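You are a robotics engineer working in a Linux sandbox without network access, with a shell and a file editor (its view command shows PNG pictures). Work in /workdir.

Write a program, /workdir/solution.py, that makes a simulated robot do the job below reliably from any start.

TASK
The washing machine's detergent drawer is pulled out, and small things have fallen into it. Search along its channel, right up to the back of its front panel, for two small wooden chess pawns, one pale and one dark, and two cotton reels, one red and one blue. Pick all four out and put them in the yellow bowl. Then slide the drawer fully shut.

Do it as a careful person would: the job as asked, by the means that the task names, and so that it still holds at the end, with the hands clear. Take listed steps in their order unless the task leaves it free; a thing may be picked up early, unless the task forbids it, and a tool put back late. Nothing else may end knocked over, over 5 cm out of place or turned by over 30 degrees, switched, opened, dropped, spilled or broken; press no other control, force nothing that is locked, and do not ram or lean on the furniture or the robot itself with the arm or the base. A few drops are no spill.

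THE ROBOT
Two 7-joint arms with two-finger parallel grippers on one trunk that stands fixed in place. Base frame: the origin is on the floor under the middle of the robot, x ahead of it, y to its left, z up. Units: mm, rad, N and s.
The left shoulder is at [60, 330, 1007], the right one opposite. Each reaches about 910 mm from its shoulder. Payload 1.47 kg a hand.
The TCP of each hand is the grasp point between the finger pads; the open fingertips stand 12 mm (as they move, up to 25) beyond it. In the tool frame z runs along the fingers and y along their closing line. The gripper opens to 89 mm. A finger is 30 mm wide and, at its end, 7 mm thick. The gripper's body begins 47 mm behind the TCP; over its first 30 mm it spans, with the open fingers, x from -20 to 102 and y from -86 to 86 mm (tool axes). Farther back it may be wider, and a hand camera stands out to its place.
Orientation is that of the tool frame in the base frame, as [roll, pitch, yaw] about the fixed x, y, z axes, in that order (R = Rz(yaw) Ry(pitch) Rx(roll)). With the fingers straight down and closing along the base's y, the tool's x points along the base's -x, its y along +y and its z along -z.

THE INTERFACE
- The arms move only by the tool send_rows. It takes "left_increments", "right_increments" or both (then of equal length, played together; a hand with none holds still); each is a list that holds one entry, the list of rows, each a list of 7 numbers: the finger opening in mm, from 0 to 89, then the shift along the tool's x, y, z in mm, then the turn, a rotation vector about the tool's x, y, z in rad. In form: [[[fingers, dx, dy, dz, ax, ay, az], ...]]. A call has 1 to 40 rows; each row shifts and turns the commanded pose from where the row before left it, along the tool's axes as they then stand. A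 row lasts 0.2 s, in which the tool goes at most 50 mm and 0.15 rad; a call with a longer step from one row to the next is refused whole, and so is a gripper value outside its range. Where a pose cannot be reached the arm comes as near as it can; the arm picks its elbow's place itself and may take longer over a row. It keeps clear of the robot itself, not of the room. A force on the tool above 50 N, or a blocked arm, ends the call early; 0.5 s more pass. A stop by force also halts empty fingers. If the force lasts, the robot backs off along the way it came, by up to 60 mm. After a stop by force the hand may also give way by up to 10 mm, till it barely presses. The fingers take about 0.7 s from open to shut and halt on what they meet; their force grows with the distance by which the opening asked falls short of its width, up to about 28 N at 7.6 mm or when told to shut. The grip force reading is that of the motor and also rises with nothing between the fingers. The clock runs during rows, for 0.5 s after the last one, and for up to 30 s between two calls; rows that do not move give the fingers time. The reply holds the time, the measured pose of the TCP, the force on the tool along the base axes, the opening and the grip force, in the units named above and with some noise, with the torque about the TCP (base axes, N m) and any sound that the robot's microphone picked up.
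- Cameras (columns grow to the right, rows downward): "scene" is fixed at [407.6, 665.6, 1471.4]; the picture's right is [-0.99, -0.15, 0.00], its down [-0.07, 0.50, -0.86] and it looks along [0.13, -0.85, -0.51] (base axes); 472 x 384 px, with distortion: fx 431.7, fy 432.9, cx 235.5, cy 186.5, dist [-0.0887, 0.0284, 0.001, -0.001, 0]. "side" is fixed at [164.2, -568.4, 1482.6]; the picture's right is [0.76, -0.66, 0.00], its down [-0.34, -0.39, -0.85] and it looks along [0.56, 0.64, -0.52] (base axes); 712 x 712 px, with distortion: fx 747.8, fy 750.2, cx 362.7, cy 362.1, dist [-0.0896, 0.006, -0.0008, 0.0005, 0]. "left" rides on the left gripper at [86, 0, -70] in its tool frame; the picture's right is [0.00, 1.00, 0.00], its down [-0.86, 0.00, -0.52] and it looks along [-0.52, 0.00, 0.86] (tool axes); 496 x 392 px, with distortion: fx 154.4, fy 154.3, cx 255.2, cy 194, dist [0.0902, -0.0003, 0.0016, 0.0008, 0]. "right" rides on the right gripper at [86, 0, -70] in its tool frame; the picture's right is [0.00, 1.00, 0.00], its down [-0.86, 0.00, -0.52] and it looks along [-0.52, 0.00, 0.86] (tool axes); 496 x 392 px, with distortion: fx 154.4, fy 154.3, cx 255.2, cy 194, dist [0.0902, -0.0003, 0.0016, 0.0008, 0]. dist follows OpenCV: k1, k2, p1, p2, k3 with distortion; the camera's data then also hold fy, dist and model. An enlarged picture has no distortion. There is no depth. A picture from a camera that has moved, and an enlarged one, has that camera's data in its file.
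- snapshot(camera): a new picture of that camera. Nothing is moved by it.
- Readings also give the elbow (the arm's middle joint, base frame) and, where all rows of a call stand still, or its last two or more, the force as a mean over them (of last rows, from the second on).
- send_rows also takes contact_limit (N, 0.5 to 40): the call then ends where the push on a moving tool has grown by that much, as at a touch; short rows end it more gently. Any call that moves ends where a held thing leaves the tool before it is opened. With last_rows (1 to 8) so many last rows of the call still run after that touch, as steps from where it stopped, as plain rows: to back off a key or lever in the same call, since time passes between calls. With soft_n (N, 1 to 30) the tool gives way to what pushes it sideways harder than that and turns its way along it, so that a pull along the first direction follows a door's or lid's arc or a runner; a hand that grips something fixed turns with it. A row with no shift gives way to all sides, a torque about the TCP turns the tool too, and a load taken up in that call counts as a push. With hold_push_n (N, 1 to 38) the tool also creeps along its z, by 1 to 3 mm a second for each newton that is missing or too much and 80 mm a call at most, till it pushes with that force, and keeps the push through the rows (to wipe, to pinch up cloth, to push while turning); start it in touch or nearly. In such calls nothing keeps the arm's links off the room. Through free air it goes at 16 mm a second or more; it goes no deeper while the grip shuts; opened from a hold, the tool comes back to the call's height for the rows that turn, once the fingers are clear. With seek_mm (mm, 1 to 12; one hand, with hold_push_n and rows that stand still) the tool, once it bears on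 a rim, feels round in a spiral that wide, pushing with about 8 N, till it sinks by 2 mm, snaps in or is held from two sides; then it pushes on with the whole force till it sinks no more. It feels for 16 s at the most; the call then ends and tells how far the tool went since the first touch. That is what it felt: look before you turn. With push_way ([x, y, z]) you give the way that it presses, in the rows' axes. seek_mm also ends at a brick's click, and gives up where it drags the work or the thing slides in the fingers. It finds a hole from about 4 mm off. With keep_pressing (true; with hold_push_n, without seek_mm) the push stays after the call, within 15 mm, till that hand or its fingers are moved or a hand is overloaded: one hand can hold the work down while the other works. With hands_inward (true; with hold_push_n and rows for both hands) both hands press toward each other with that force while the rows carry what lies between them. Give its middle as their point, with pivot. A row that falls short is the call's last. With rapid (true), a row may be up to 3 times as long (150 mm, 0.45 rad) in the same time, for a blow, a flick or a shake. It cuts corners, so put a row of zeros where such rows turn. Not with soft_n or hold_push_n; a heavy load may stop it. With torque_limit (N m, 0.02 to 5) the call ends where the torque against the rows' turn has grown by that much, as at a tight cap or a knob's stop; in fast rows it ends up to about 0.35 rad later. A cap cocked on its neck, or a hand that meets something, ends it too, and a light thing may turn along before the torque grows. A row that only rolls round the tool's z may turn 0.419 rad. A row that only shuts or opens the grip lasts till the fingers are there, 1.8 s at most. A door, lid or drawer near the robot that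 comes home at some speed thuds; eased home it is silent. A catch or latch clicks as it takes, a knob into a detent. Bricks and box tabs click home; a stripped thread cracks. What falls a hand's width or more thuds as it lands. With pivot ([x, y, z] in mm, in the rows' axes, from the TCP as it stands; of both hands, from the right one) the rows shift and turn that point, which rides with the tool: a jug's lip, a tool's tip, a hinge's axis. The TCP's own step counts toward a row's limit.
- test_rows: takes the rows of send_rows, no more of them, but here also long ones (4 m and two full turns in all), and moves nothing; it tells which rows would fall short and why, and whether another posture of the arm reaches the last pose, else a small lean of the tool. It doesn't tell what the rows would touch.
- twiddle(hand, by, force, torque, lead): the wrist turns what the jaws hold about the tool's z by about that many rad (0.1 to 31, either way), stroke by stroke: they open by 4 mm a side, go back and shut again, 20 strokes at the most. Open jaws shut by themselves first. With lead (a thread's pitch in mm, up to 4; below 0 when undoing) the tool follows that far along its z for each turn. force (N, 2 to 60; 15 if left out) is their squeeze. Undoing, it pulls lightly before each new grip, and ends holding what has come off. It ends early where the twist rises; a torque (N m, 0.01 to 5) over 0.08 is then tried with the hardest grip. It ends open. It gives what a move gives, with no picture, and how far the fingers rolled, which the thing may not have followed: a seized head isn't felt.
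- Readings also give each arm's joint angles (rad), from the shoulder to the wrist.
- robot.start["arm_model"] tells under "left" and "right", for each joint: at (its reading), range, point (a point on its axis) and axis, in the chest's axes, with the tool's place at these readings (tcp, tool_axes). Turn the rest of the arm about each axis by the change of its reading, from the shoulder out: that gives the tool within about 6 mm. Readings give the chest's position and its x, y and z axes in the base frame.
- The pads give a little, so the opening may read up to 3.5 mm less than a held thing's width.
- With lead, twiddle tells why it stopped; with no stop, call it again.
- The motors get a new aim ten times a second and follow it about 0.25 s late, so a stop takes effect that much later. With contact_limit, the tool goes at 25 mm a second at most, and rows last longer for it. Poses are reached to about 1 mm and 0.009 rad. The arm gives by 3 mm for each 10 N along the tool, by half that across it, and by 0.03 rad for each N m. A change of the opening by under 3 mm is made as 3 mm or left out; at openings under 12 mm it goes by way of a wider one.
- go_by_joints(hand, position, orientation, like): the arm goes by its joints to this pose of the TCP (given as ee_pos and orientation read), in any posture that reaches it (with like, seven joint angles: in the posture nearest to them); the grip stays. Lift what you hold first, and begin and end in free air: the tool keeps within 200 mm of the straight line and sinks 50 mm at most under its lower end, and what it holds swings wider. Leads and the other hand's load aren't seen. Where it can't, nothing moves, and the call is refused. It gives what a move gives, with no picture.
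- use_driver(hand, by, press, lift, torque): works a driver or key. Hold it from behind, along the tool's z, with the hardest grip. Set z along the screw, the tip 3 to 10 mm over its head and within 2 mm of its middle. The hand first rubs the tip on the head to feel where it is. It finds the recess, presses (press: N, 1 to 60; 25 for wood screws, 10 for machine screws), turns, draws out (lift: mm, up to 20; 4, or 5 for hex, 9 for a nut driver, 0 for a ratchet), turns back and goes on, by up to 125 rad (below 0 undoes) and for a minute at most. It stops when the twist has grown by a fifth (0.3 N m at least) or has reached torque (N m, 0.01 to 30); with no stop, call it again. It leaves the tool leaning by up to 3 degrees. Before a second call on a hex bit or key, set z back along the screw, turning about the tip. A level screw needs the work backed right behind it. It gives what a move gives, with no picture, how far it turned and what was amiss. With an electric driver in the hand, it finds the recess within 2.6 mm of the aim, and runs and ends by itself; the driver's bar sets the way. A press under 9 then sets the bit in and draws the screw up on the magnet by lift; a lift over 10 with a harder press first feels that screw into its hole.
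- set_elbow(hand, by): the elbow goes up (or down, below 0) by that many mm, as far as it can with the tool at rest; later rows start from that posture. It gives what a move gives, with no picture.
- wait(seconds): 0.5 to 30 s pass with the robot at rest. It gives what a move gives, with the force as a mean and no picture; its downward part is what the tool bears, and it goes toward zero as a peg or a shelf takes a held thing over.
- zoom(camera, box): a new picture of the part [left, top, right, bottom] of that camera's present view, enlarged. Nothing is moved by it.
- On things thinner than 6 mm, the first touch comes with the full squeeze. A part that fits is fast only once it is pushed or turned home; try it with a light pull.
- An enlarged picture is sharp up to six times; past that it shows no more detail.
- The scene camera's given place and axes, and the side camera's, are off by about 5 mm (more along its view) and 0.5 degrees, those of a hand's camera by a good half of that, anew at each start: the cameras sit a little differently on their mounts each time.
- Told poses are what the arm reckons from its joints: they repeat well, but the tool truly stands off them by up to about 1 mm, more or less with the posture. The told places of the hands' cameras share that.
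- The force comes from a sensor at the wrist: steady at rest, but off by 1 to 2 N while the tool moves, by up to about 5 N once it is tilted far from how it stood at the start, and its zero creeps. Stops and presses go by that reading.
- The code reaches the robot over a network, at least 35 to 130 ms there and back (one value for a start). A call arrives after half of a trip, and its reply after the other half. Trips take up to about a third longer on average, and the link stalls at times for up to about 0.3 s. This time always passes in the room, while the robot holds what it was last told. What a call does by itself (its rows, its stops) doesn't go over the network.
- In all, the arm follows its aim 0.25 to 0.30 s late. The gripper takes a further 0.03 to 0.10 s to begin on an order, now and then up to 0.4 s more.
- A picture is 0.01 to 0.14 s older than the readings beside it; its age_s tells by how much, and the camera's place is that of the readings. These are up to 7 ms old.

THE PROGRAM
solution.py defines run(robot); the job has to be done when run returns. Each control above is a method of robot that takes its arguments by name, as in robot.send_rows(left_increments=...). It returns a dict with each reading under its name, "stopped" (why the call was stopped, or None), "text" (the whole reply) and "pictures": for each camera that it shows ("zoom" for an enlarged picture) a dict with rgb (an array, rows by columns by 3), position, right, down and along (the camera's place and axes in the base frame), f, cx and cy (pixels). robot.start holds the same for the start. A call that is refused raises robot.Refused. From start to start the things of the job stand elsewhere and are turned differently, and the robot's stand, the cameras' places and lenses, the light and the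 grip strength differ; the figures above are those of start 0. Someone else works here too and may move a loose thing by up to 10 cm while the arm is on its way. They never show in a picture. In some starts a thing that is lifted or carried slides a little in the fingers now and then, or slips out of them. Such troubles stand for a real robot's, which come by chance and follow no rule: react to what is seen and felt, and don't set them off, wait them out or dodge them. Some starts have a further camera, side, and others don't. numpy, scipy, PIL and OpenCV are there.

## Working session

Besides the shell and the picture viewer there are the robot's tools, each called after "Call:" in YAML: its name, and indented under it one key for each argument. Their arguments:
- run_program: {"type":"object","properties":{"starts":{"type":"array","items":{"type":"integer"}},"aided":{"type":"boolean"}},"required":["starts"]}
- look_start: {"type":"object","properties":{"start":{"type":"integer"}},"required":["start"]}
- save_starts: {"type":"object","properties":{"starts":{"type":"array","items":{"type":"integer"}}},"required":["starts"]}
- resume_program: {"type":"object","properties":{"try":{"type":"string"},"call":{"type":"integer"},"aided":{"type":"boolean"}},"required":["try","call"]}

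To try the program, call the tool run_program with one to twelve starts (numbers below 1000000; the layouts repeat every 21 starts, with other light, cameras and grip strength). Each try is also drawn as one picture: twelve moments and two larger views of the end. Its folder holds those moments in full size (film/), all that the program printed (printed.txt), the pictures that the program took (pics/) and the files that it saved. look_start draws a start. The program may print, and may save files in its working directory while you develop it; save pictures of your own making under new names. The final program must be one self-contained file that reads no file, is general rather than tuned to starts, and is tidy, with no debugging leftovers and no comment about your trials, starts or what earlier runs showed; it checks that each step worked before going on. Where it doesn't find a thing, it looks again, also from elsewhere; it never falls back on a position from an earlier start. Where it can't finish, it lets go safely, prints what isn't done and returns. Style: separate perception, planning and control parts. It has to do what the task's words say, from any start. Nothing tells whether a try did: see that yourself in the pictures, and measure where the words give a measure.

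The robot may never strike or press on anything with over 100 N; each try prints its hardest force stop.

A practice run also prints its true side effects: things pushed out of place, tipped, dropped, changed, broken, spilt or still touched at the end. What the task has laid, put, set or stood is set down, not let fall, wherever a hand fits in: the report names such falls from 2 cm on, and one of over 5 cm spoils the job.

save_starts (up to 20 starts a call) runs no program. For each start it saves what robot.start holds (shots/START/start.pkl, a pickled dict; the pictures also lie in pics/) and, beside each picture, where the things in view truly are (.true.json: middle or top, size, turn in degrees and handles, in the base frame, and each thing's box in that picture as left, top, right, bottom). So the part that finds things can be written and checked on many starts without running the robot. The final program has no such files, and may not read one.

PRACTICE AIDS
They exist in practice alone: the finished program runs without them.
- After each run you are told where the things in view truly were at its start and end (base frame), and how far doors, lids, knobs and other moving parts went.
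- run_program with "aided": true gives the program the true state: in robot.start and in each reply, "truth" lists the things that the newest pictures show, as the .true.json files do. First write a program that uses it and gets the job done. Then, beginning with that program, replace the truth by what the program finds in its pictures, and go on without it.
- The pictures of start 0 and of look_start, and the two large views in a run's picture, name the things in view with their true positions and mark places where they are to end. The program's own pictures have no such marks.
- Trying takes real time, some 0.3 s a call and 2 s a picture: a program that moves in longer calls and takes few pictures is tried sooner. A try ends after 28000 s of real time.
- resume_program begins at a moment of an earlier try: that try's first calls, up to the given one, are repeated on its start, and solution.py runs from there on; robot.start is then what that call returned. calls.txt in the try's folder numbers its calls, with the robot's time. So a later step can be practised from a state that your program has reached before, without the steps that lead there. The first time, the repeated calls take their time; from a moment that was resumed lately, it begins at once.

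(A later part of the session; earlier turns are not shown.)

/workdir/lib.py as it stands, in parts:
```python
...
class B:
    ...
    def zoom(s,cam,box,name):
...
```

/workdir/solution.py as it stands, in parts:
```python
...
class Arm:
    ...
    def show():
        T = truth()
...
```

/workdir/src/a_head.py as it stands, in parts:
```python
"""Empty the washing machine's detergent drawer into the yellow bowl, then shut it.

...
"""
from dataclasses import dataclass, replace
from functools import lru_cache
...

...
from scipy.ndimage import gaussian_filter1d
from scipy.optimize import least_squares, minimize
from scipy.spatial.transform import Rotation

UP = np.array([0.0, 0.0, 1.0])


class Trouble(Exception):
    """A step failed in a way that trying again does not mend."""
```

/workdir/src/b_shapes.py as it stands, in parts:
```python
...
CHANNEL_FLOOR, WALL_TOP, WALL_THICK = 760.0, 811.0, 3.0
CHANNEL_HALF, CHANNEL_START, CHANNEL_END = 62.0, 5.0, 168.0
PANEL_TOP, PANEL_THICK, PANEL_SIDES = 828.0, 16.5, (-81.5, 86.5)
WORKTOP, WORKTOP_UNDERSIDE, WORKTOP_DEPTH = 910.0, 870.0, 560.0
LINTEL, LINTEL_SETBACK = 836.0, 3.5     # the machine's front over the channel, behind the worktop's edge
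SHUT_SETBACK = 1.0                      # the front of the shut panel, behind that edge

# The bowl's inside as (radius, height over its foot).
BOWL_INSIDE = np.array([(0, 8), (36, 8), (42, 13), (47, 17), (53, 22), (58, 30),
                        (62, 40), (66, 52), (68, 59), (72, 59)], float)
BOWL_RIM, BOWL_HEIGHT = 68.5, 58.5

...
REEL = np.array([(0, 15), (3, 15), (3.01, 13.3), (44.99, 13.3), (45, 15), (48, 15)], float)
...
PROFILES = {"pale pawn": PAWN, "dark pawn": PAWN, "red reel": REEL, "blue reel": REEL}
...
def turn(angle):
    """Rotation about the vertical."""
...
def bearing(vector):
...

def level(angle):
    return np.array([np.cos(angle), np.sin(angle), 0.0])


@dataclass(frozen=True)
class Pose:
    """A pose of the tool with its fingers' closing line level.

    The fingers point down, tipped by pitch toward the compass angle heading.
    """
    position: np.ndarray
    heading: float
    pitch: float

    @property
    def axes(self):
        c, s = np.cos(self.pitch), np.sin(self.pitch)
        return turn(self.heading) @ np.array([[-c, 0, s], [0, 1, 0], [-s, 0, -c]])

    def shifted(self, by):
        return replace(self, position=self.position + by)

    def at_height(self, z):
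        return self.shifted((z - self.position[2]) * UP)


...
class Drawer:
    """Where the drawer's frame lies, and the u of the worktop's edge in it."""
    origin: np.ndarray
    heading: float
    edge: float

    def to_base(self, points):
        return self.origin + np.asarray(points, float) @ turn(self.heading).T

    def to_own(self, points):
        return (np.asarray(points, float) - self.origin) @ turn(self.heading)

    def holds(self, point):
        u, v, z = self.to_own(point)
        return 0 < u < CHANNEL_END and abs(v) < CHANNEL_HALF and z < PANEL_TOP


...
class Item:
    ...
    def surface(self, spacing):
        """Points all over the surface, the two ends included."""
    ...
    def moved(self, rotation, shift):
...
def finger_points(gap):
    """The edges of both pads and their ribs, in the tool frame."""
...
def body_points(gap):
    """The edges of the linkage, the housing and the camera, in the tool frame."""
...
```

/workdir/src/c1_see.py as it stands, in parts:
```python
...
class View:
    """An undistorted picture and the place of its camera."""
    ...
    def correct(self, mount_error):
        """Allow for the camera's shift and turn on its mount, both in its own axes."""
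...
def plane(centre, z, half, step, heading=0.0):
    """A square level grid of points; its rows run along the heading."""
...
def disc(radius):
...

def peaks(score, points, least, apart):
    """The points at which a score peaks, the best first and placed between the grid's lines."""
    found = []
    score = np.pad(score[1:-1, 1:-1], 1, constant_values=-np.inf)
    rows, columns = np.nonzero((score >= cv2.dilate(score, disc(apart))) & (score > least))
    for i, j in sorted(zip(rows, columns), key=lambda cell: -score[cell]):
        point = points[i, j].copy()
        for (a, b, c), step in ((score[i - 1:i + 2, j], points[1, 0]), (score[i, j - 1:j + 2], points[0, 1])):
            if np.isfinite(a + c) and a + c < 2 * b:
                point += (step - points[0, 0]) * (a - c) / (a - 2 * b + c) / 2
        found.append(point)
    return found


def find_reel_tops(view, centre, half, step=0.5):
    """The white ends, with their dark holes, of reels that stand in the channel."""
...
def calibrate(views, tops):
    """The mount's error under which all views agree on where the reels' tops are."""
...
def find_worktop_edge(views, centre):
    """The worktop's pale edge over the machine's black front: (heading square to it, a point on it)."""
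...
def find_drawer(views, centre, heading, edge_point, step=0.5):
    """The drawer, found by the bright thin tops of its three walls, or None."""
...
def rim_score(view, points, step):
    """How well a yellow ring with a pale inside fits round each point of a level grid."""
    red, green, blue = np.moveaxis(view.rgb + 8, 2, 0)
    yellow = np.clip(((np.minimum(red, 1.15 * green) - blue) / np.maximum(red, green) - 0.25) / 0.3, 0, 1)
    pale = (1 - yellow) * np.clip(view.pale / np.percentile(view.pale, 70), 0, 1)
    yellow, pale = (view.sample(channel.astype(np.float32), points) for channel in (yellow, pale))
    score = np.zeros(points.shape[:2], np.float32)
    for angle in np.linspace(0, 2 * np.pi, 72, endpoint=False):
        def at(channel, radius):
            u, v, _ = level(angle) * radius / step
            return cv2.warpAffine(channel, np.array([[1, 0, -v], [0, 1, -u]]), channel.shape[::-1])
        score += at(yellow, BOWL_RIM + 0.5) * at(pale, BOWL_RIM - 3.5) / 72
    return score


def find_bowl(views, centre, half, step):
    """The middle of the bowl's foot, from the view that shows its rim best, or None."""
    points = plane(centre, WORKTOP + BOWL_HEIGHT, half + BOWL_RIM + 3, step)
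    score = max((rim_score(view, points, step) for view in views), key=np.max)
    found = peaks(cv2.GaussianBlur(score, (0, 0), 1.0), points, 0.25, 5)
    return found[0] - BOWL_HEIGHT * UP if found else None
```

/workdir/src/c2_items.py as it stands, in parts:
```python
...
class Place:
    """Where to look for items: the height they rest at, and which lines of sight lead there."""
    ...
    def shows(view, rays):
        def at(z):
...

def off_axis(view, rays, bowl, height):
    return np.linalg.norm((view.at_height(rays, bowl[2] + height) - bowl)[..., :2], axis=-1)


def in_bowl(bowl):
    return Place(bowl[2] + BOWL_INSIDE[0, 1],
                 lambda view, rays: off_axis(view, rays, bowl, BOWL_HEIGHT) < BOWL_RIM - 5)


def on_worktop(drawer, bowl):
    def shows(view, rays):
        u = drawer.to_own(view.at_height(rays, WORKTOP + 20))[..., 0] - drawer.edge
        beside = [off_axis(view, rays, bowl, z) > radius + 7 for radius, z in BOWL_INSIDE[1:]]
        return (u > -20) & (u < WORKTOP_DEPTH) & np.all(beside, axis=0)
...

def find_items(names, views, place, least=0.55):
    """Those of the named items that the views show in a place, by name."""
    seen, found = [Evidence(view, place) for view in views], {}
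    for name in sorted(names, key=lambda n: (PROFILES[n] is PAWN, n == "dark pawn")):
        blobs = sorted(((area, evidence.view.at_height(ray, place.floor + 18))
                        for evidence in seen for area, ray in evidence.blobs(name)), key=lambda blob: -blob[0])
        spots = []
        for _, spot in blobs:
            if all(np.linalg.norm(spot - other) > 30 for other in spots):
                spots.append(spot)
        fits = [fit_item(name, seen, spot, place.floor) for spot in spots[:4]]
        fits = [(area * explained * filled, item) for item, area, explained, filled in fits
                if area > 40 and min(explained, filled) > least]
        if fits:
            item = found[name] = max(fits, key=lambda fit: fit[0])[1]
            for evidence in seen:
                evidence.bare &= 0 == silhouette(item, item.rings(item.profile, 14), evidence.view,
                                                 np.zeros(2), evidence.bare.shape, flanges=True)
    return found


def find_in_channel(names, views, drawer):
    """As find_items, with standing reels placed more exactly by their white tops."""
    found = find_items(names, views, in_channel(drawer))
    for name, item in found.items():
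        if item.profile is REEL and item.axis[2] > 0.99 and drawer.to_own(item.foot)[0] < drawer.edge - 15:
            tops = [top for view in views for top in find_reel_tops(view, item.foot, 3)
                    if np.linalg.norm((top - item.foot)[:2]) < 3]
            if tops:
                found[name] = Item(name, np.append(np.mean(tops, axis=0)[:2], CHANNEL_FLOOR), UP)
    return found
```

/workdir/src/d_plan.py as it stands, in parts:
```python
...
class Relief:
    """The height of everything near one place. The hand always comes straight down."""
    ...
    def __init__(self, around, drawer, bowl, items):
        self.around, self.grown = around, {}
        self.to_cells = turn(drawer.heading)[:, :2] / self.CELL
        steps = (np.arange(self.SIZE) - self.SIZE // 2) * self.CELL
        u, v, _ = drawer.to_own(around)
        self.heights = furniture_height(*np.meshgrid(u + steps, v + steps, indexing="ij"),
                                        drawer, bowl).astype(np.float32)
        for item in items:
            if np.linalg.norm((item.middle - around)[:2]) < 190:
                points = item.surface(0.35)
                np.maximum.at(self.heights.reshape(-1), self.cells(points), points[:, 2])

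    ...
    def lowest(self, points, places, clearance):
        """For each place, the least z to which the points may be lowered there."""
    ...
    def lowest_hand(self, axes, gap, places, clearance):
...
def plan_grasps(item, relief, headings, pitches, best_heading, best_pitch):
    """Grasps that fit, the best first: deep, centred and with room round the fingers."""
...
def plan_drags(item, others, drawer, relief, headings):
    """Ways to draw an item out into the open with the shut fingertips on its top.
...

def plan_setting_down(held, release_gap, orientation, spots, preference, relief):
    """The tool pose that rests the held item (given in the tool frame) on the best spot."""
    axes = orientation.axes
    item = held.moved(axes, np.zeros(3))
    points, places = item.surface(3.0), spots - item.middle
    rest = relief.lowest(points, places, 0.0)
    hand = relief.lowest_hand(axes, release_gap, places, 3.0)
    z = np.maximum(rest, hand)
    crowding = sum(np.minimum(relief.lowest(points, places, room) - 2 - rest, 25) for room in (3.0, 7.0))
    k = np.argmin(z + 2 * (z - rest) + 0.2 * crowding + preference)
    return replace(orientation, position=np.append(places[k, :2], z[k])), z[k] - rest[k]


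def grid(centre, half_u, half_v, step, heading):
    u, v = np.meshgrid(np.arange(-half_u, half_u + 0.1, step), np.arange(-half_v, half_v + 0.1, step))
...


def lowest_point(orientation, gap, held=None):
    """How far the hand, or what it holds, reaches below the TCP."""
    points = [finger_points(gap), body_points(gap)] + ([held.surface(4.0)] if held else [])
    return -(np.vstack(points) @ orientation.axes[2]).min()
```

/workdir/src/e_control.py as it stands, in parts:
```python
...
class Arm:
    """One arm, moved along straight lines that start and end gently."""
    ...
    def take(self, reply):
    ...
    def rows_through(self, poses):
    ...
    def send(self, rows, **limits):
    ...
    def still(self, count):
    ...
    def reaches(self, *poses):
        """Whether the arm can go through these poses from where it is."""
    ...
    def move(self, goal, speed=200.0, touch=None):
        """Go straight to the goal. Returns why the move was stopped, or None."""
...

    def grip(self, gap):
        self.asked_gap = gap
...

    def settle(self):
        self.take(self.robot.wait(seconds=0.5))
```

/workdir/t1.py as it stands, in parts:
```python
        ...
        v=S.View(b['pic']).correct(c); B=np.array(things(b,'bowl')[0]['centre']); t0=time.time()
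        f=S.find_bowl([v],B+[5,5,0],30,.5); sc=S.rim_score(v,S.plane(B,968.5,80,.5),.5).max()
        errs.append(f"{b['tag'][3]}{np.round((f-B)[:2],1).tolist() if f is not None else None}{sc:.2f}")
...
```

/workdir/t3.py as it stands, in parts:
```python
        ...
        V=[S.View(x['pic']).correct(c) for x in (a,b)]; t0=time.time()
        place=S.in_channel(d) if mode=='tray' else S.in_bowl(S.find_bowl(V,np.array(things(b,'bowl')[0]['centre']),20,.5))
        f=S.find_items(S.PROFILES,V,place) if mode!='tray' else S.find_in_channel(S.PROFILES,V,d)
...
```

View /workdir/pics/m.png

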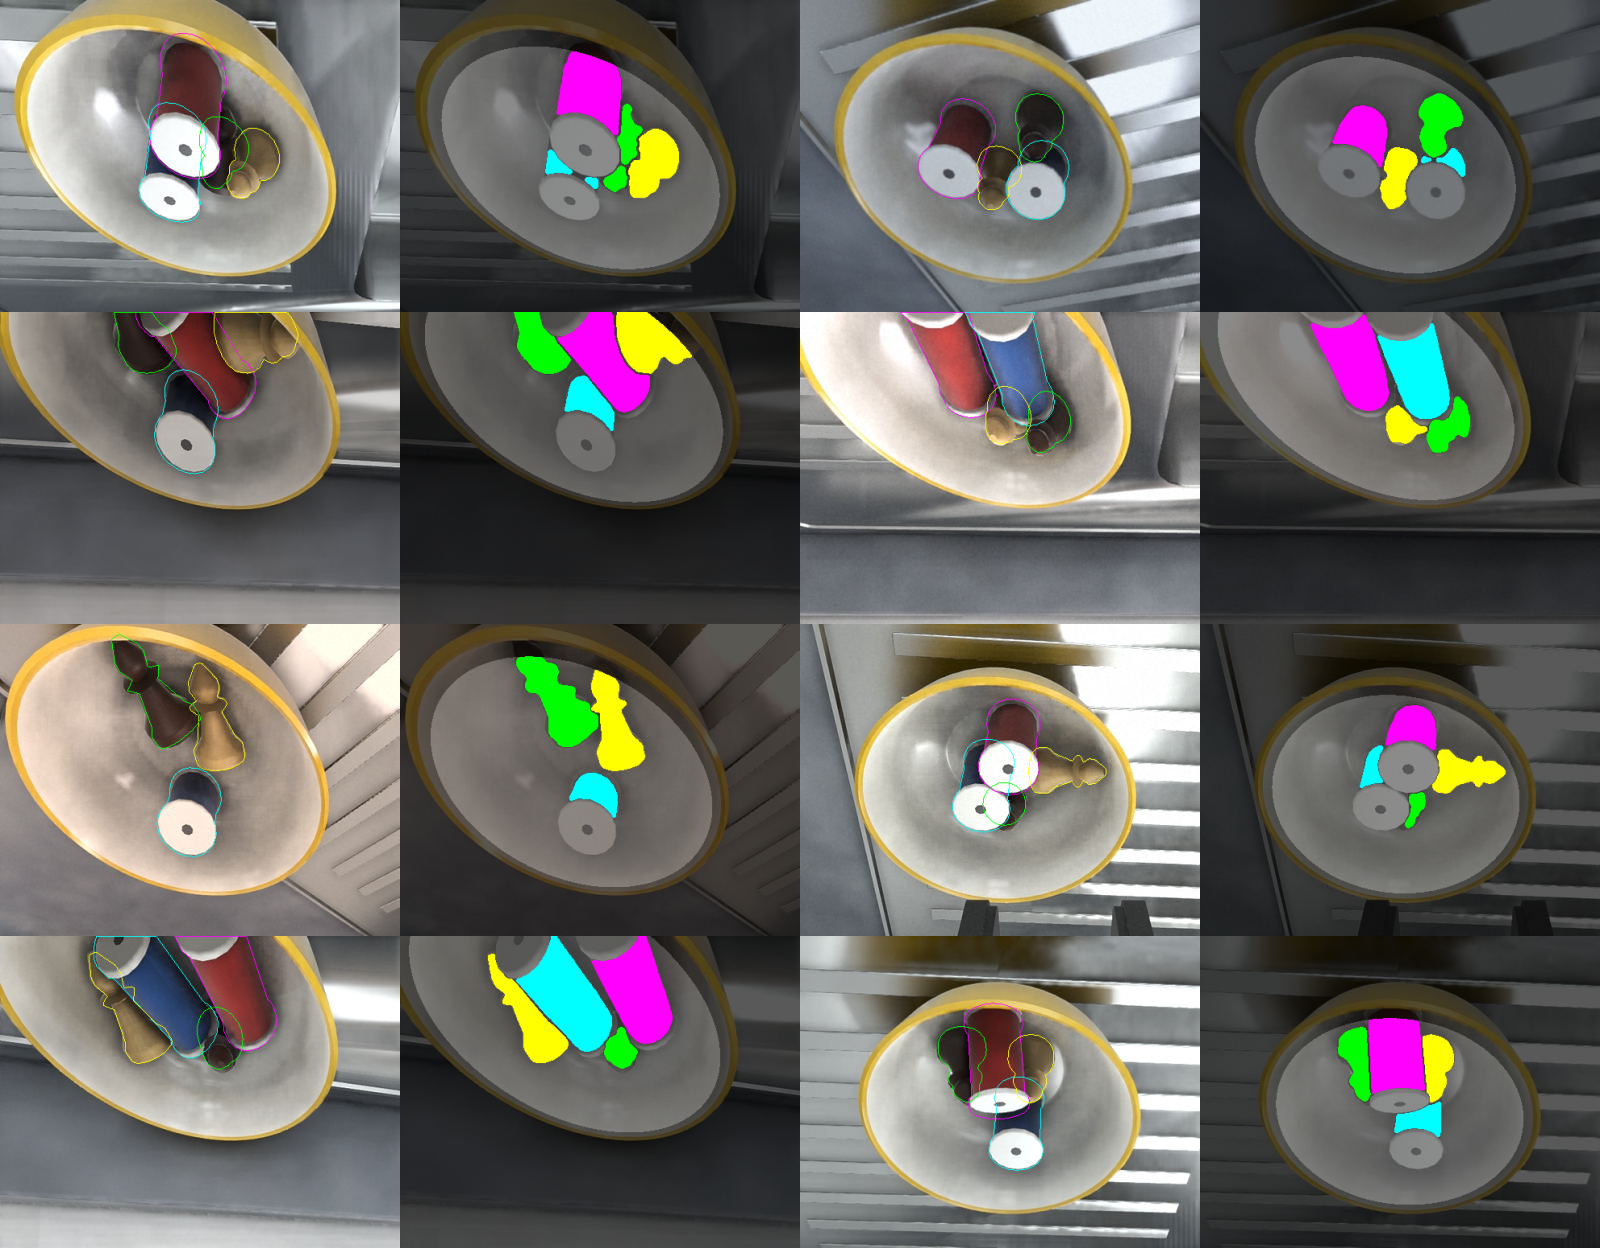

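```bash
cd /workdir && grep -c "NOT THERE" runs/01[01]*/printed.txt; python - <<'E'
s=open('src/b_shapes.py').read()
s=s.replace("np.array([(0, 8), (36, 8), (42, 13), (47, 17), (53, 22), (58, 30),","np.array([(0, 7), (36, 7), (42, 12), (47, 16), (53, 22), (58, 30),")
s=s.replace("SHUT_SETBACK = 1.0 ","SHUT_SETBACK = 0.7 ")
s=s.replace('''    def holds(self, point):
        u, v, z = self.to_own(point)
        return 0 < u < CHANNEL_END and abs(v) < CHANNEL_HALF and z < PANEL_TOP
''','''    @property
    def edge_point(self):
        return self.to_base((self.edge, 0, 0))
''').replace("CHANNEL_HALF, CHANNEL_START, CHANNEL_END = 62.0, 5.0, 168.0","CHANNEL_HALF, CHANNEL_START = 62.0, 5.0")
s=s.replace('''def level(angle):
    return np.array([np.cos(angle), np.sin(angle), 0.0])
''','''def level(angle):
    return np.array([np.cos(angle), np.sin(angle), 0.0])


def apart(one, other):
    """The distance between points as seen from above."""
    return np.linalg.norm((one - other)[..., :2], axis=-1)
''')
open('src/b_shapes.py','w').write(s)

s=open('src/c1_see.py').read()
s=s.replace("def peaks(score, points, least, apart):","def peaks(score, points, least, spacing):").replace("disc(apart)","disc(spacing)")
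s=s.replace('''    red, green, blue = np.moveaxis(view.rgb + 8, 2, 0)
''','''    tint = np.median((view.rgb + 8) / (view.rgb[..., 1:2] + 8), axis=(0, 1))
    red, green, blue = np.moveaxis((view.rgb + 8) / tint, 2, 0)
''').replace("- 0.25) / 0.3, 0, 1)","- 0.2) / 0.25, 0, 1)").replace("at(pale, BOWL_RIM - 3.5)","at(pale, BOWL_RIM - 2.5 - 2 * step)")
s=s.replace('''def find_bowl(views, centre, half, step):
    """The middle of the bowl's foot, from the view that shows its rim best, or None."""
    points = plane(centre, WORKTOP + BOWL_HEIGHT, half + BOWL_RIM + 3, step)
    score = max((rim_score(view, points, step) for view in views), key=np.max)
    found = peaks(cv2.GaussianBlur(score, (0, 0), 1.0), points, 0.25, 5)
    return found[0] - BOWL_HEIGHT * UP if found else None
''','''def find_bowl(views, centre, half):
    """The middle of the bowl's foot, or None."""
    for reach, step in ((half, 1.5), (6, 0.5)):
        points = plane(centre, WORKTOP + BOWL_HEIGHT, reach + BOWL_RIM + 3, step)
        score = np.mean([rim_score(view, points, step) for view in views], axis=0)
        found = peaks(cv2.GaussianBlur(score, (0, 0), 1.0), points, 0.28 if step > 1 else 0.1, 5)
        if not found:
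            return None
        centre = found[0] - BOWL_HEIGHT * UP
    return centre
''')
open('src/c1_see.py','w').write(s)

s=open('src/c2_items.py').read()
s=s.replace('''def off_axis(view, rays, bowl, height):
    return np.linalg.norm((view.at_height(rays, bowl[2] + height) - bowl)[..., :2], axis=-1)


''','').replace("off_axis(view, rays, bowl, BOWL_HEIGHT) < BOWL_RIM - 5","apart(view.at_height(rays, WORKTOP + BOWL_HEIGHT), bowl) < BOWL_RIM - 5").replace("off_axis(view, rays, bowl, z) > radius + 7","apart(view.at_height(rays, WORKTOP + z), bowl) > radius + 7").replace("Place(bowl[2] + BOWL_INSIDE[0, 1],","Place(BOWL_FLOOR,")
s=s.replace('''                if area > 40 and min(explained, filled) > least]''','''                if area > 40 and min(explained, filled) > 0.55
                and all(np.linalg.norm(item.middle - other.middle) > 15 for other in found.values())]''').replace("def find_items(names, views, place, least=0.55):","def find_items(names, views, place):").replace("np.linalg.norm((top - item.foot)[:2]) < 3","apart(top, item.foot) < 3")
open('src/c2_items.py','w').write(s)
s=open('src/b_shapes.py').read().replace("BOWL_RIM, BOWL_HEIGHT = 68.5, 58.5","BOWL_RIM, BOWL_HEIGHT, BOWL_FLOOR = 68.5, 58.5, WORKTOP + BOWL_INSIDE[0, 1]"); open('src/b_shapes.py','w').write(s)

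s=open('src/d_plan.py').read()
a=s.index("def plan_setting_down"); b=s.index("def grid(")
s=s[:a]+'''def plan_setting_down(held, release_gap, orientation, spots, dislike, relief):
    """The best of the spots for the held item, which is given in the tool frame.

    Returns its cost, which is mostly how far the item could still sink, and the tool's pose.
    """
    item = held.moved(orientation.axes, np.zeros(3))
    points, places = item.surface(3.0), spots - item.middle
    rest = relief.lowest(points, places, 0.0)
    z = np.maximum(rest, relief.lowest_hand(orientation.axes, release_gap, places, 2.0))
    crowding = sum(np.minimum(relief.lowest(points, places, room) - 2 - rest, 15) for room in (2.0, 5.0))
    cost = z + points[:, 2].min() - BOWL_FLOOR + 0.3 * (z - rest) + 0.2 * crowding + dislike
    k = np.argmin(cost)
    return cost[k], replace(orientation, position=np.append(places[k, :2], z[k]))


'''+s[b:]
s=s.replace('''def lowest_point(orientation, gap, held=None):
    """How far the hand, or what it holds, reaches below the TCP."""
    points = [finger_points(gap), body_points(gap)] + ([held.surface(4.0)] if held else [])
    return -(np.vstack(points) @ orientation.axes[2]).min()
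''','''def lifted(pose, gap, held=None):
    """The pose straight over this one in which the hand and its load pass over everything."""
    points = [finger_points(gap), body_points(gap)] + ([held.surface(4.0)] if held else [])
    return pose.at_height(WORKTOP + BOWL_HEIGHT + 20 - (np.vstack(points) @ pose.axes[2]).min())


def at_panel(drawer, pitch, past):
    """The pose in which the shut fingertips stand that far past the front of the drawer's panel."""
    ahead = (finger_points(0) @ Pose(UP, 0.0, pitch).axes[0]).max()
    return Pose(drawer.to_base((past - PANEL_THICK - ahead, 0, PANEL_TOP - 8)), drawer.heading, pitch)
''').replace("np.linalg.norm((item.middle - around)[:2]) < 190","apart(item.middle, around) < 190")
open('src/d_plan.py','w').write(s)

s=open('src/e_control.py').read()
s=s.replace('''    def settle(self):
        self.take(self.robot.wait(seconds=0.5))
''','''
class Eye:
    """The camera on an arm's hand."""

    def __init__(self, robot, arm):
        self.robot, self.arm = robot, arm
        self.lens = robot.start["pictures"][arm.hand]
        view = View(self.lens)
        self.mount, self.mount_axes = (view.position - arm.position) @ arm.axes, arm.axes.T @ view.axes
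        self.mount_error = np.zeros(6)

    def go(self, position, heading, pitch):
        """Take the camera, not the TCP, to a position."""
        pose = Pose(position, heading, pitch)
        self.arm.go(pose.shifted(-pose.axes @ self.mount), within=10)

    def look(self, centre, radius):
        """An enlarged view of a level circle."""
        circle = centre + radius * np.array([level(a) for a in np.linspace(0, 2 * np.pi, 24)])
        local = ((circle - self.arm.position) @ self.arm.axes - self.mount) @ self.mount_axes
        flat = np.clip(local[:, :2] / np.maximum(local[:, 2:], 1), -1.6, 1.6)
        flat *= 1 + self.lens["dist"][0] * np.sum(flat ** 2, axis=1, keepdims=True)
        size = np.array(self.lens["rgb"].shape[1::-1]) - 1
        pixels = np.clip(flat * self.lens["f"] + (self.lens["cx"], self.lens["cy"]), 0, size)
        half = size / 2 * np.clip((np.ptp(pixels, axis=0) / size).max(), 1 / 6, 1)
        middle = np.clip((pixels.min(axis=0) + pixels.max(axis=0)) / 2, half, size - half)
        box = [int(round(x)) for x in (*(middle - half), *(middle + half))]
        return View(self.robot.zoom(camera=self.arm.hand, box=box)["pictures"]["zoom"]).correct(self.mount_error)
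''')
open('src/e_control.py','w').write(s)
s=open('src/a_head.py').read().replace("from dataclasses","from collections import Counter\nfrom dataclasses").replace("least_squares, minimize","least_squares"); open('src/a_head.py','w').write(s)
E
cat > src/f_job.py <<'E'

# =============================================================================
# The job
# =============================================================================

# Where the left hand's camera looks into the drawer from, in the drawer's frame:
# (position, heading, pitch). For the right hand they are mirrored.
MEASURING_VIEWS = [((0, 0, 1180), 0.1, -0.2), ((50, -130, 1085), 1.5, 0.0), ((0, 90, 1085), -0.5, 0.0)]
CHANNEL_VIEWS = [((20, -80, 1085), 0.5, 0.0), ((20, 80, 1085), -0.1, 0.0)]
DEEP_VIEWS = [((-90, 40, 1060), 0.0, 0.45), ((-90, -40, 1060), 0.2, 0.45)]


class Job:
    def __init__(self, robot):
        self.eyes = [Eye(robot, Arm(robot, hand)) for hand in ("left", "right")]
        self.eye, self.arm = self.eyes[0], self.eyes[0].arm
        self.drawer = self.drawn_out = self.bowl = None
        self.contents = {}      # the items in the bowl, by name
        self.held = None        # the item between the fingers, in the tool frame
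        self.tries = Counter()
        self.shut = False

    @property
    def missing(self):
        return [name for name in PROFILES if name not in self.contents]

    def do(self):
        tops = self.survey(0.0, (400, 0, WALL_TOP), "the drawer", self.drawer_in_sight)
        self.bowl = self.survey(0.45, (700, 0, WORKTOP), "the yellow bowl",
                                lambda view, centre: find_bowl([view], centre, 400))
        self.choose_arm()
        self.measure_drawer(tops)
        self.empty_drawer()
        self.shut_drawer()

    # ---- finding one's way -------------------------------------------------

    def survey(self, pitch, centre, what, finder):
        """Look over the room ahead with either hand, from one place after another, till something shows."""
        for ahead, aside, look_aside in ((290, -160, 0), (360, -20, 250), (200, -200, 0), (420, -200, 0)):
            for eye in self.eyes:
                arm = eye.arm
                arm.go(Pose(arm.shoulder + (ahead, aside * arm.side, 210), 0.0, pitch), within=10)
                middle = centre + np.array([0, look_aside * arm.side, 0])
                found = finder(eye.look(middle, 330), middle)
                if found is not None:
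                    return found
        raise Trouble(f"{what} was not found")

    def drawer_in_sight(self, view, centre):
        """The tops of reels that stand just short of the worktop's edge. They tell roughly where the drawer is."""
        tops = np.array(find_reel_tops(view, centre, 330, step=1.0))
        for top in tops:
            heading, edge_point = find_worktop_edge([view], top)
            if 10 < (edge_point - top) @ level(heading) < 105:
                tops = tops[apart(tops, top) < 130]
                middle = tops.mean(axis=0) * (1, 1, 0)
                along = (edge_point - middle) @ level(heading) - 110
                self.drawer = Drawer(middle + along * level(heading), heading, 110.0)
                return tops
        return None

    def choose_arm(self):
        """Work with the nearer arm and take the other out of its way."""
        self.eye, idle = sorted(self.eyes, key=lambda eye: apart(eye.arm.shoulder, self.bowl)
                                + 0.3 * apart(eye.arm.shoulder, self.drawer.origin))
        self.arm, idle = self.eye.arm, idle.arm
        idle.go(Pose(idle.shoulder + (230, 50 * idle.side, 275), 0.6 * idle.side, 0.0), within=10)

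    def drawer_views(self, stations, radius, u=58):
        views = []
        for position, heading, pitch in stations:
            self.eye.go(self.drawer.to_base(np.multiply(position, (1, self.arm.side, 1))),
                        self.drawer.heading + heading * self.arm.side, pitch)
            views.append(self.eye.look(self.drawer.to_base((u, 0, WALL_TOP - 10)), radius))
        return views

    def measure_drawer(self, tops):
        """Find how the hand's camera sits on its mount, and with that exactly where the drawer is."""
        for _ in range(3):
            views = self.drawer_views(MEASURING_VIEWS + CHANNEL_VIEWS, 140, u=70)
            centre = self.drawer.to_base((50, 0, 0))
            tops = np.array(find_reel_tops(views[0], centre, 110) or tops)
            error = calibrate(views, tops)
            if error is None:
                continue
            self.eye.mount_error = error
            views = [view.correct(error) for view in views]
            drawer = find_drawer(views, centre, *find_worktop_edge(views, centre))
            if drawer:
                self.drawer = self.drawn_out = drawer
                return
        raise Trouble("the drawer could not be measured")

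    def search_channel(self, names):
        """The named items that are in the channel. Notes if the drawer has slid."""
        views = self.drawer_views(CHANNEL_VIEWS, 95)
        drawer = find_drawer(views, self.drawer.to_base((50, 0, 0)), self.drawer.heading, self.drawer.edge_point)
        if drawer and apart(drawer.origin, self.drawer.origin) > 1.5:
            self.drawer = drawer
        items = find_in_channel(names, views, self.drawer)
        if len(items) < len(names):
            items = find_in_channel(names, views + self.drawer_views(DEEP_VIEWS, 95, u=85), self.drawer)
        return items

    def views_round(self, centre, radius, asides=(50, -50)):
        """Views of a part of the worktop, from as steeply above as the arm reaches."""
        outward, views = bearing(centre - self.arm.shoulder), []
        for aside in asides:
            for back, pitch in ((40, 0.0), (40, 0.3), (50, 0.6), (70, 0.8), (130, 0.8), (230, 0.8)):
                pose = Pose(centre + turn(outward) @ (-back, aside, 0), outward + 0.35 * self.arm.side, pitch)
                pose = pose.at_height(WORKTOP + 220)
                if self.arm.reaches(pose):
                    self.arm.go(pose, within=10)
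                    break
            views.append(self.eye.look(centre + 30 * UP, radius))
        return views

    def bowl_is_at(self, bowl):
        shift, self.bowl = bowl - self.bowl, bowl
        self.contents = {name: item and item.moved(np.eye(3), shift) for name, item in self.contents.items()}

    def look_into_bowl(self, newcomers=()):
        """Find the bowl anew and what lies in it, with a second look for a newcomer that does not show."""
        for radius in (105, 220, 105, 350, 105):
            views = self.views_round(self.bowl, radius)
            bowl = find_bowl(views, self.bowl, radius)
            if bowl is not None:
                close = apart(bowl, self.bowl) < 25 and radius < 200
                self.bowl_is_at(bowl)
                if close:
                    break
        else:
            raise Trouble("the yellow bowl was lost from sight")
        names = [*self.contents, *newcomers]
        items = find_items(names, views, in_bowl(self.bowl))
        if set(newcomers) - set(items):
            items = find_items(names, views + self.views_round(self.bowl, 105, (140, -140)), in_bowl(self.bowl))
        self.contents.update(items)

    def search_worktop(self, names):
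        """Named items that have fallen on the worktop, along the way to the bowl or beside it."""
        first, across = self.drawer.edge_point + 120 * level(self.drawer.heading), level(self.drawer.heading + np.pi / 2)
        for aside in (0, -220, 220):
            for centre in (first + WORKTOP * UP + aside * across, self.bowl + aside * across):
                place = on_worktop(self.drawer, self.bowl)
                for name, item in find_items(names, self.views_round(centre, 190), place).items():
                    items = find_items(names, self.views_round(item.middle - 20 * UP, 80), place)
                    if name in items:
                        return items
        return {}

    # ---- taking the items out ----------------------------------------------

    def empty_drawer(self):
        for _ in range(60):
            items = self.search_channel(self.missing or list(PROFILES))
            for name in items:
                self.contents.pop(name, None)
            if items:
                self.work_in_channel(items)
            elif self.missing:
                self.recover_strays()
            else:
                return
        raise Trouble("the things would not come out")

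    def work_in_channel(self, items):
        """One step: take what can be gripped firmly, or else make an item easier to grip."""
        headings = self.drawer.heading + np.radians(np.arange(-90, 91, 7.5))
        grasps = []
        for item in items.values():
            failures = self.tries[item.name, "grasp"]
            found = plan_grasps(item, Relief(item.middle, self.drawer, self.bowl, items.values()), headings,
                                np.radians(np.arange(-10, 46, 5)), self.drawer.heading + 0.5 * np.sin(2 * failures), 0.3)
            grasps += [(grasp.merit + 3 * (item.profile is REEL) - 2 * failures, item, grasp) for grasp in found[:15]]
        grasps = [pair for _, *pair in sorted(grasps, key=lambda entry: -entry[0])]
        if self.fetch([(item, grasp) for item, grasp in grasps
                       if grasp.firm and self.tries[item.name, "grasp"] < 3 + self.tries[item.name, "drag"]]):
            return
        if any(self.drag(item, items.values()) for item in items.values() if self.tries[item.name, "drag"] < 5):
            return
        deep = any(self.drawer.to_own(item.middle)[0] > self.drawer.edge - 32 for item in items.values())
        if deep and self.tries["jog"] < 16:
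            self.jog_drawer()
        elif not self.fetch([(item, grasp) for item, grasp in grasps if self.tries[item.name, "grasp"] < 10]):
            raise Trouble("the fingers cannot get at the " + " or the ".join(items))

    def recover_strays(self):
        """What is missing is not in the channel, so it has slipped into the bowl or on to the worktop."""
        self.look_into_bowl(self.missing)
        if not self.missing:
            return
        items = self.search_worktop(self.missing)
        for item in items.values():
            outward = bearing(item.middle - self.arm.shoulder)
            least = self.least_pitch(item.middle, outward + 0.35 * self.arm.side, 0.0)
            if least is None or self.tries[item.name, "grasp"] >= 10:
                continue
            grasps = plan_grasps(item, Relief(item.middle, self.drawer, self.bowl, items.values()),
                                 np.sort(outward + self.arm.side * np.arange(-0.3, 2.9, 0.15)),
                                 least + np.arange(0, 0.5, 0.12), outward + 0.35 * self.arm.side, least + 0.1)
            if self.fetch([(item, grasp) for grasp in grasps[self.tries[item.name, "grasp"]:][:40]]):
                return
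        self.tries["search"] += 1
        if self.tries["search"] >= 2:
            raise Trouble("the " + " and the ".join(self.missing) + " could not be "
                          + ("reached" if items else "found"))

    def fetch(self, candidates):
        """Try to bring an item to the bowl with the first grasp in reach. Returns whether there was one."""
        for item, grasp in candidates:
            if self.arm.reaches(lifted(grasp.pose, grasp.opening), grasp.pose):
                self.tries[item.name, "grasp"] += 1
                if self.pick(item, grasp) and self.set_in_bowl(grasp):
                    self.look_into_bowl([item.name])
                return True
        return False

    def descend(self, pose, gap, short_by=0.0):
        """Come straight down on a pose, feeling the way for the last part. Returns whether nothing was met."""
        arm = self.arm
        arm.asked_gap = gap
        if not (arm.go(lifted(pose, gap)) and arm.go(pose.at_height(min(arm.position[2], pose.position[2] + 55)),
                                                    speed=100, within=0.6)):
            return False
        goal = pose.shifted(short_by * UP)
        arm.move(goal, speed=20, touch=5)
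        return bool(np.linalg.norm(arm.position - goal.position) < 2.5)

    def rise(self):
        self.arm.move(lifted(self.arm.pose, round(self.arm.gap), self.held), speed=120)

    def still_holding(self):
        if self.held and self.arm.gap < 6:
            print(f"The {self.held.name} has slipped out of the fingers.")
            self.held = None
            self.arm.grip(40.0)
        return self.held is not None

    def pick(self, item, grasp):
        arm = self.arm
        if self.descend(grasp.pose, grasp.opening):
            arm.grip(0.0)
            if max(grasp.width - 7, 8) < arm.gap < grasp.width + 3:
                held = item.moved(arm.axes.T, -arm.axes.T @ arm.position)
                self.held = held.moved(np.eye(3), -held.middle * (0, 1, 0))
            else:
                arm.grip(grasp.opening)
        self.rise()
        return self.still_holding()

    def drag(self, item, items):
        """Draw an item away from the walls with a fingertip on its top. Returns whether there was a way to."""
        arm, others = self.arm, [other for other in items if other is not item]
        ways = plan_drags(item, others, self.drawer, Relief(item.middle, self.drawer, self.bowl, others),
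                          self.drawer.heading + np.radians(np.arange(-90, 91, 15)))
        for pose, shift in ways[:12]:
            if arm.reaches(lifted(pose, 0), pose):
                self.tries[item.name, "drag"] += 1
                if self.descend(pose, 0.0, short_by=6) and arm.move(pose.shifted(-5 * UP), speed=4, touch=2):
                    pressing = pose.at_height(arm.position[2] - 0.8)
                    arm.move(pressing, speed=10)
                    arm.move(pressing.shifted(shift), speed=8, touch=10)
                self.rise()
                return True
        return False

    def jog_drawer(self):
        """Bring what is under the worktop forward: nudge the drawer in under it, and ease the drawer out again."""
        arm, drawer, stroke = self.arm, self.drawer, 45
        self.tries["jog"] += 1
        for steps, pitch in (((20, 40, 50, 14, 4), 0.5), ((20, 40, 50, 14, 4), 0.2), ((35, 45, 10), 0.2)):
            start = at_panel(drawer, pitch, stroke - sum(steps))
            if arm.reaches(lifted(start, 0), start, at_panel(drawer, pitch, stroke)):
                break
        if self.descend(start, 0.0):
            arm.stroke(level(drawer.heading), steps)
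            arm.move(arm.pose.shifted(-15 * level(drawer.heading)))
        self.rise()
        hook = Pose(drawer.to_base((stroke + 24, 0, PANEL_TOP + 12)), drawer.heading, 0.2)
        if self.descend(hook, 0.0):
            arm.move(replace(hook, position=self.drawn_out.to_base((10.5, 0, PANEL_TOP + 12))), speed=25, touch=38)
            arm.move(arm.pose.shifted(10 * level(drawer.heading)), speed=40)
        self.rise()

    # ---- putting them in the bowl ------------------------------------------

    def least_pitch(self, point, heading, first):
        """The least pitch, from first on, at which the hand gets down to a point on the worktop, or None."""
        for pitch in np.arange(first, 1.25, 0.1):
            pose = Pose(point, heading, pitch)
            if self.arm.reaches(pose.at_height(WORKTOP + 130), pose.at_height(WORKTOP + 35)):
                return float(pitch)
        return None

    def ways_into_bowl(self, pitch):
        """The hand's orientations that reach into the bowl, and the spots of its floor that they reach."""
        outward = bearing(self.bowl - self.arm.shoulder)
        for beyond in (42, 15, -12):
            ways = []
            for swing in (0.35, 0.8, 1.25):
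                heading = outward + swing * self.arm.side
                pitch = self.least_pitch(self.bowl + beyond * level(outward), heading, pitch)
                if pitch is None or (ways and pitch > ways[0].pitch + 0.25):
                    break
                ways.append(Pose(self.bowl, heading, pitch))
            if ways:
                spots = grid(self.bowl, 45, 45, 3, outward)
                return ways, spots[(apart(spots, self.bowl) < 46) & ((spots - self.bowl) @ level(outward) <= beyond)]
            pitch = 0.8
        raise Trouble("the bowl is out of reach")

    def hover_over_bowl(self, grasp):
        """Carry the item over the bowl and see that the bowl is still there. Returns the ways in, if it is held."""
        arm = self.arm
        inland = self.drawer.edge + 30 - self.drawer.to_own(arm.position)[0]
        if inland > 0:
            arm.move(arm.pose.shifted(inland * level(self.drawer.heading)), speed=150)
        for _ in range(4):
            if not self.still_holding():
                return None
            ways, spots = self.ways_into_bowl(grasp.pose.pitch)
            near_side = self.bowl - 12 * level(ways[0].heading)
            arm.move(lifted(replace(ways[0], position=near_side), grasp.width, self.held), speed=150)
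            if not self.still_holding():
                return None
            bowl = find_bowl([self.eye.look(self.bowl + BOWL_HEIGHT * UP, 110)], self.bowl, 30)
            if bowl is not None and apart(bowl, self.bowl) < 25:
                shift = bowl - self.bowl
                if np.linalg.norm(shift) > 4:
                    self.bowl_is_at(bowl)
                    spots = spots + shift
                return ways, spots
            self.look_into_bowl()
        raise Trouble("the bowl is not where it was seen")

    def set_in_bowl(self, grasp):
        """Lower the held item till it rests on a free spot of the bowl, and let go. Returns whether it did."""
        arm, plan = self.arm, self.hover_over_bowl(grasp)
        if plan is None:
            return False
        ways, spots = plan
        relief = Relief(self.bowl, self.drawer, self.bowl, self.contents.values())
        outward = level(bearing(self.bowl - arm.shoulder))
        dislike = 0.25 * np.abs(apart(spots, self.bowl) - 22) - 0.08 * (spots - self.bowl) @ outward
        for leeway in (7, 9, 12, 16, 22, np.inf):
            _, pose = min((plan_setting_down(self.held, grasp.width + 6, way, spots, dislike, relief) for way in ways),
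                          key=lambda plan: plan[0])
            arm.go(lifted(pose, grasp.width, self.held), speed=100, within=1.5)
            if self.still_holding():
                arm.move(pose.shifted(-6 * UP), speed=20, touch=3)
            if not self.still_holding() or arm.position[2] < pose.position[2] + leeway:
                break
            dislike = dislike + 30 * (apart(spots, pose.position + pose.axes @ self.held.middle) < 14)
            self.rise()
        self.let_go()
        return True

    def let_go(self):
        self.held = None
        self.arm.grip(min(self.arm.gap + 7, 89.0))
        self.rise()

    # ---- the end -----------------------------------------------------------

    def shut_drawer(self):
        """Push the panel home, and feel that it has stayed flush with the machine."""
        arm, drawer, pitch = self.arm, self.drawer, 0.5
        travel = drawer.edge + SHUT_SETBACK + PANEL_THICK
        if not self.descend(at_panel(drawer, pitch, -20), 0.0):
            raise Trouble("the hand did not get in front of the drawer")
        arm.move(at_panel(drawer, pitch, travel - 10), speed=25, touch=38)
        for force, beyond in ((20, 7), (30, 11), (40, 14)):
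            arm.move(at_panel(drawer, pitch, travel + beyond), speed=5, touch=force)
            arm.move(arm.pose.shifted(-10 * level(drawer.heading)), speed=40)
            home = at_panel(drawer, pitch, travel)
            arm.move(home.shifted(3 * level(drawer.heading)), speed=4, touch=3)
            self.shut = (home.position - arm.position) @ level(drawer.heading) < 2.0
            if self.shut:
                break
        arm.move(arm.pose.shifted(-60 * level(drawer.heading)), speed=100)
        self.rise()
        if not self.shut:
            raise Trouble("the drawer will not go home")

    def stop_safely(self):
        """Set down whatever is held where the hand is, and lift the hand clear."""
        if self.still_holding():
            self.arm.move(self.arm.pose.at_height(CHANNEL_FLOOR + 20), speed=25, touch=3)
            self.let_go()
        elif self.arm.position[2] < WORKTOP + BOWL_HEIGHT:
            self.rise()

    def left_undone(self):
        return [f"the {name} is not in the bowl" for name in self.missing] + ["the drawer is not shut"] * (not self.shut)


def run(robot):
    job = Job(robot)
    try:
        job.do()
        print("Done: both pawns and both reels are in the bowl, and the drawer is shut.")
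    except (Trouble, robot.Refused) as trouble:
        job.stop_safely()
        print(f"Stopped, because {trouble}. Not done: {'; '.join(job.left_undone())}.")
E
python - <<'E'
s=open('/workdir/src/e_control.py').read()
s=s.replace('''    def grip(self, gap):''','''    def stroke(self, direction, steps):
        """Go along a direction by these lengths, one to a row."""
        self.send(self.rows_through([self.pose.shifted(direction * d) for d in np.cumsum(steps)]) + self.still(2))

    def grip(self, gap):''')
open('/workdir/src/e_control.py','w').write(s)
s=open('/workdir/src/f_job.py').read().replace("{name: item and item.moved(","{name: item.moved("); open('/workdir/src/f_job.py','w').write(s)
E
cat > src/z_dev.py <<'E'


# ---- development logging (not part of the final program) ----
import pickle as _pk, time as _tm
_N = [0]; _JOB = [None]; _T = [0]
def _log(*a): print(f'[{_T[0]:.0f}]', *a)
def _own(p):
    d = _JOB[0].drawer
    return np.round(d.to_own(p) if d else p).astype(int).tolist()
def _wrap(cls, name, after=None, before=None):
    f = getattr(cls, name)
    def g(self, *a, **k):
        if before: before(self, *a, **k)
        r = f(self, *a, **k)
        if after: after(self, r, *a, **k)
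        return r
    setattr(cls, name, g)
def _items(r): return ' '.join(f'{n[:4]}{_own(i.middle)}t{np.degrees(np.arccos(np.clip(i.axis[2],-1,1))):.0f}'.replace(' ', '') for n, i in r.items())
def _take(s, r, reply):
    _T[0] = reply.get('time', 0)
    if r and 'as much as was asked' not in r: _log('  STOP', r[:130], s.gap)
    if 'heard' in reply.get('text', ''): _log('  ', reply['text'][reply['text'].index('heard'):][:30].strip())
def _look(s, v, centre, radius):
    j = _JOB[0]
    _pk.dump(dict(pic=dict(rgb=v.rgb.astype('u1'), f=v.focal, cx=v.centre[0], cy=v.centre[1], position=v.told_position, right=v.told_axes[:, 0], down=v.told_axes[:, 1], along=v.told_axes[:, 2]),
                  error=s.mount_error, centre=centre, radius=radius, bowl=j.bowl, drawer=j.drawer and (j.drawer.origin, j.drawer.heading, j.drawer.edge), time=_T[0]), open(f'{_N[0]:02d}_v.pkl', 'wb')); _N[0] += 1
_wrap(Job, '__init__', before=lambda s, r: _JOB.__setitem__(0, s))
_wrap(Arm, 'take', _take); _wrap(Eye, 'look', _look)
_wrap(Arm, 'go', lambda s, r, goal, *a, **k: r or _log('  NOT THERE', s.hand, np.round(goal.position - s.position, 1), round(goal.heading - s.heading, 2)))
_wrap(Job, 'survey', lambda s, r, *a: _log('survey', _N[0], np.round(r).tolist()))
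_wrap(Job, 'measure_drawer', lambda s, r, *a: _log(s.arm.hand, 'drawer', np.round(s.drawer.to_base((29.7, 2.2, 0))[:2], 1), round(np.degrees(s.drawer.heading), 1), round(s.drawer.edge, 1), 'cal', np.round(s.eye.mount_error * [1, 1, 1, 300, 300, 300], 1)))
_wrap(Job, 'search_channel', lambda s, r, *a: _log('channel', _N[0], round(s.drawer.edge, 1), _items(r)))
_wrap(Job, 'search_worktop', lambda s, r, *a: _log('WORKTOP', _N[0], _items(r)))
_wrap(Job, 'look_into_bowl', lambda s, r, *a: _log('bowl', _N[0], _own(s.bowl), _items(s.contents)))
_wrap(Job, 'pick', lambda s, r, i, g: _log('pick' if r else 'PICK FAILED', i.name, f'h{np.degrees(g.pose.heading-s.drawer.heading):.0f} p{np.degrees(g.pose.pitch):.0f} c{g.clearance} w{g.width} b{g.bite:.1f}', s.arm.gap))
_wrap(Job, 'descend', lambda s, r, p, *a, **k: r or _log('  BLOCKED', np.round(s.arm.position - p.position, 1), s.arm.force))
_wrap(Job, 'drag', lambda s, r, i, *a: _log('drag', i.name, r))
_wrap(Job, 'jog_drawer', lambda s, r: _log('JOG'))
_wrap(Job, 'let_go', before=lambda s: s.held and _log('  set', _own(s.arm.position + s.arm.axes @ s.held.middle), 'low %.1f' % ((s.held.surface(3) @ s.arm.axes[2]).min() + s.arm.position[2] - BOWL_FLOOR), 'p%.2f h%.2f' % (s.arm.pose.pitch, s.arm.heading), s.arm.gap, s.arm.force))
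_psd = plan_setting_down
def plan_setting_down(*a):
    r = _psd(*a); print('      plan %.1f z%.0f' % (r[0], r[1].position[2]), end=';' ); return r
def _mv(s, r, goal, speed=200, touch=None):
    if touch == 3 and speed == 4: _log('  shut gap %.1f' % ((goal.position - s.position) @ level(goal.heading) - 3), bool(r))
_wrap(Arm, 'move', _mv)
_run = run
def run(robot):
    _run(robot)
    print('.' * 1500)
E
cat > mk.sh <<'E'
#!/bin/bash
cd /workdir; cat src/{a_head,b_shapes,c1_see,c2_items,d_plan,e_control,f_job}.py > final.py
cp final.py solution.py; for x in "$@"; do cat src/$x.py >> solution.py; done
python -c "import ast;ast.parse(open('solution.py').read())" && wc -l final.py
E
chmod +x mk.sh; ./mk.sh z_dev; sed -i 's/,20,.5))/,20))/' t3.py; sed -i 's/B+\[5,5,0\],30,.5)/B+[5,5,0],30)/' t1.py; python t1.py | grep '^ '
```

```text
runs/010_start0/printed.txt:0
runs/010_start3/printed.txt:0
runs/011_start1/printed.txt:0
runs/011_start10/printed.txt:0
runs/011_start14/printed.txt:0
runs/011_start15/printed.txt:0
runs/011_start18/printed.txt:0
runs/011_start8/printed.txt:0
1269 final.py
     h[-1.2, -0.6]0.68 b[-0.4, -0.5]0.95 b[-0.7, -0.4]0.93 h[-1.1, -0.7]0.73 b[-0.2, -0.5]0.91 b[-0.6, -0.6]0.86 h[-0.6, -0.5]0.62 0.1
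     h[0.1, 0.4]0.72 b[1.0, -0.6]0.76 b[1.1, -0.3]0.88 h[0.3, 0.4]0.66 b[1.3, -0.9]0.75 b[0.9, -0.4]0.87 h[0.6, 0.1]0.69 0.1
     h[-0.8, -0.2]0.82 b[0.2, 0.8]0.76 b[-0.1, 0.7]0.86 h[-2.8, 0.5]0.80 b[0.0, 0.8]0.77 b[-0.5, 0.4]0.89 h[-3.0, 0.2]0.74 0.1
     h[-1.2, 2.8]0.46 b[0.9, -1.6]0.48 b[-2.3, -0.4]0.58 h[0.3, 3.1]0.42 b[0.7, -2.0]0.51 b[-0.5, -0.9]0.59 h[-0.5, 3.2]0.43 0.1
     h[-1.2, -0.2]0.72 b[-0.6, 0.2]0.88 b[-0.4, -0.1]0.78 h[-1.3, -0.4]0.79 b[-1.0, 0.0]0.90 b[-0.8, -0.0]0.80 h[-1.6, -0.6]0.75 0.1
     h[-1.1, -0.6]0.80 b[-0.6, -0.4]0.99 b[-0.9, -0.3]1.00 h[-0.8, -0.7]0.79 b[-0.3, -0.4]0.96 b[-1.0, -0.7]0.98 h[-0.5, -0.5]0.86 0.1
     h[-1.6, -0.4]0.80 b[0.7, -0.0]0.67 b[-0.5, -0.3]0.84 h[-1.1, -0.1]0.55 b[1.2, -0.4]0.68 b[-0.6, -0.4]0.83 h[-1.4, -0.2]0.52 0.1
     h[-0.8, -0.9]0.78 b[0.3, -0.3]0.93 b[-0.0, -0.3]0.93 h[-0.3, -1.1]0.81 b[0.4, -0.6]0.94 b[0.0, -0.4]0.93 h[-0.3, -0.8]0.75 0.1
```

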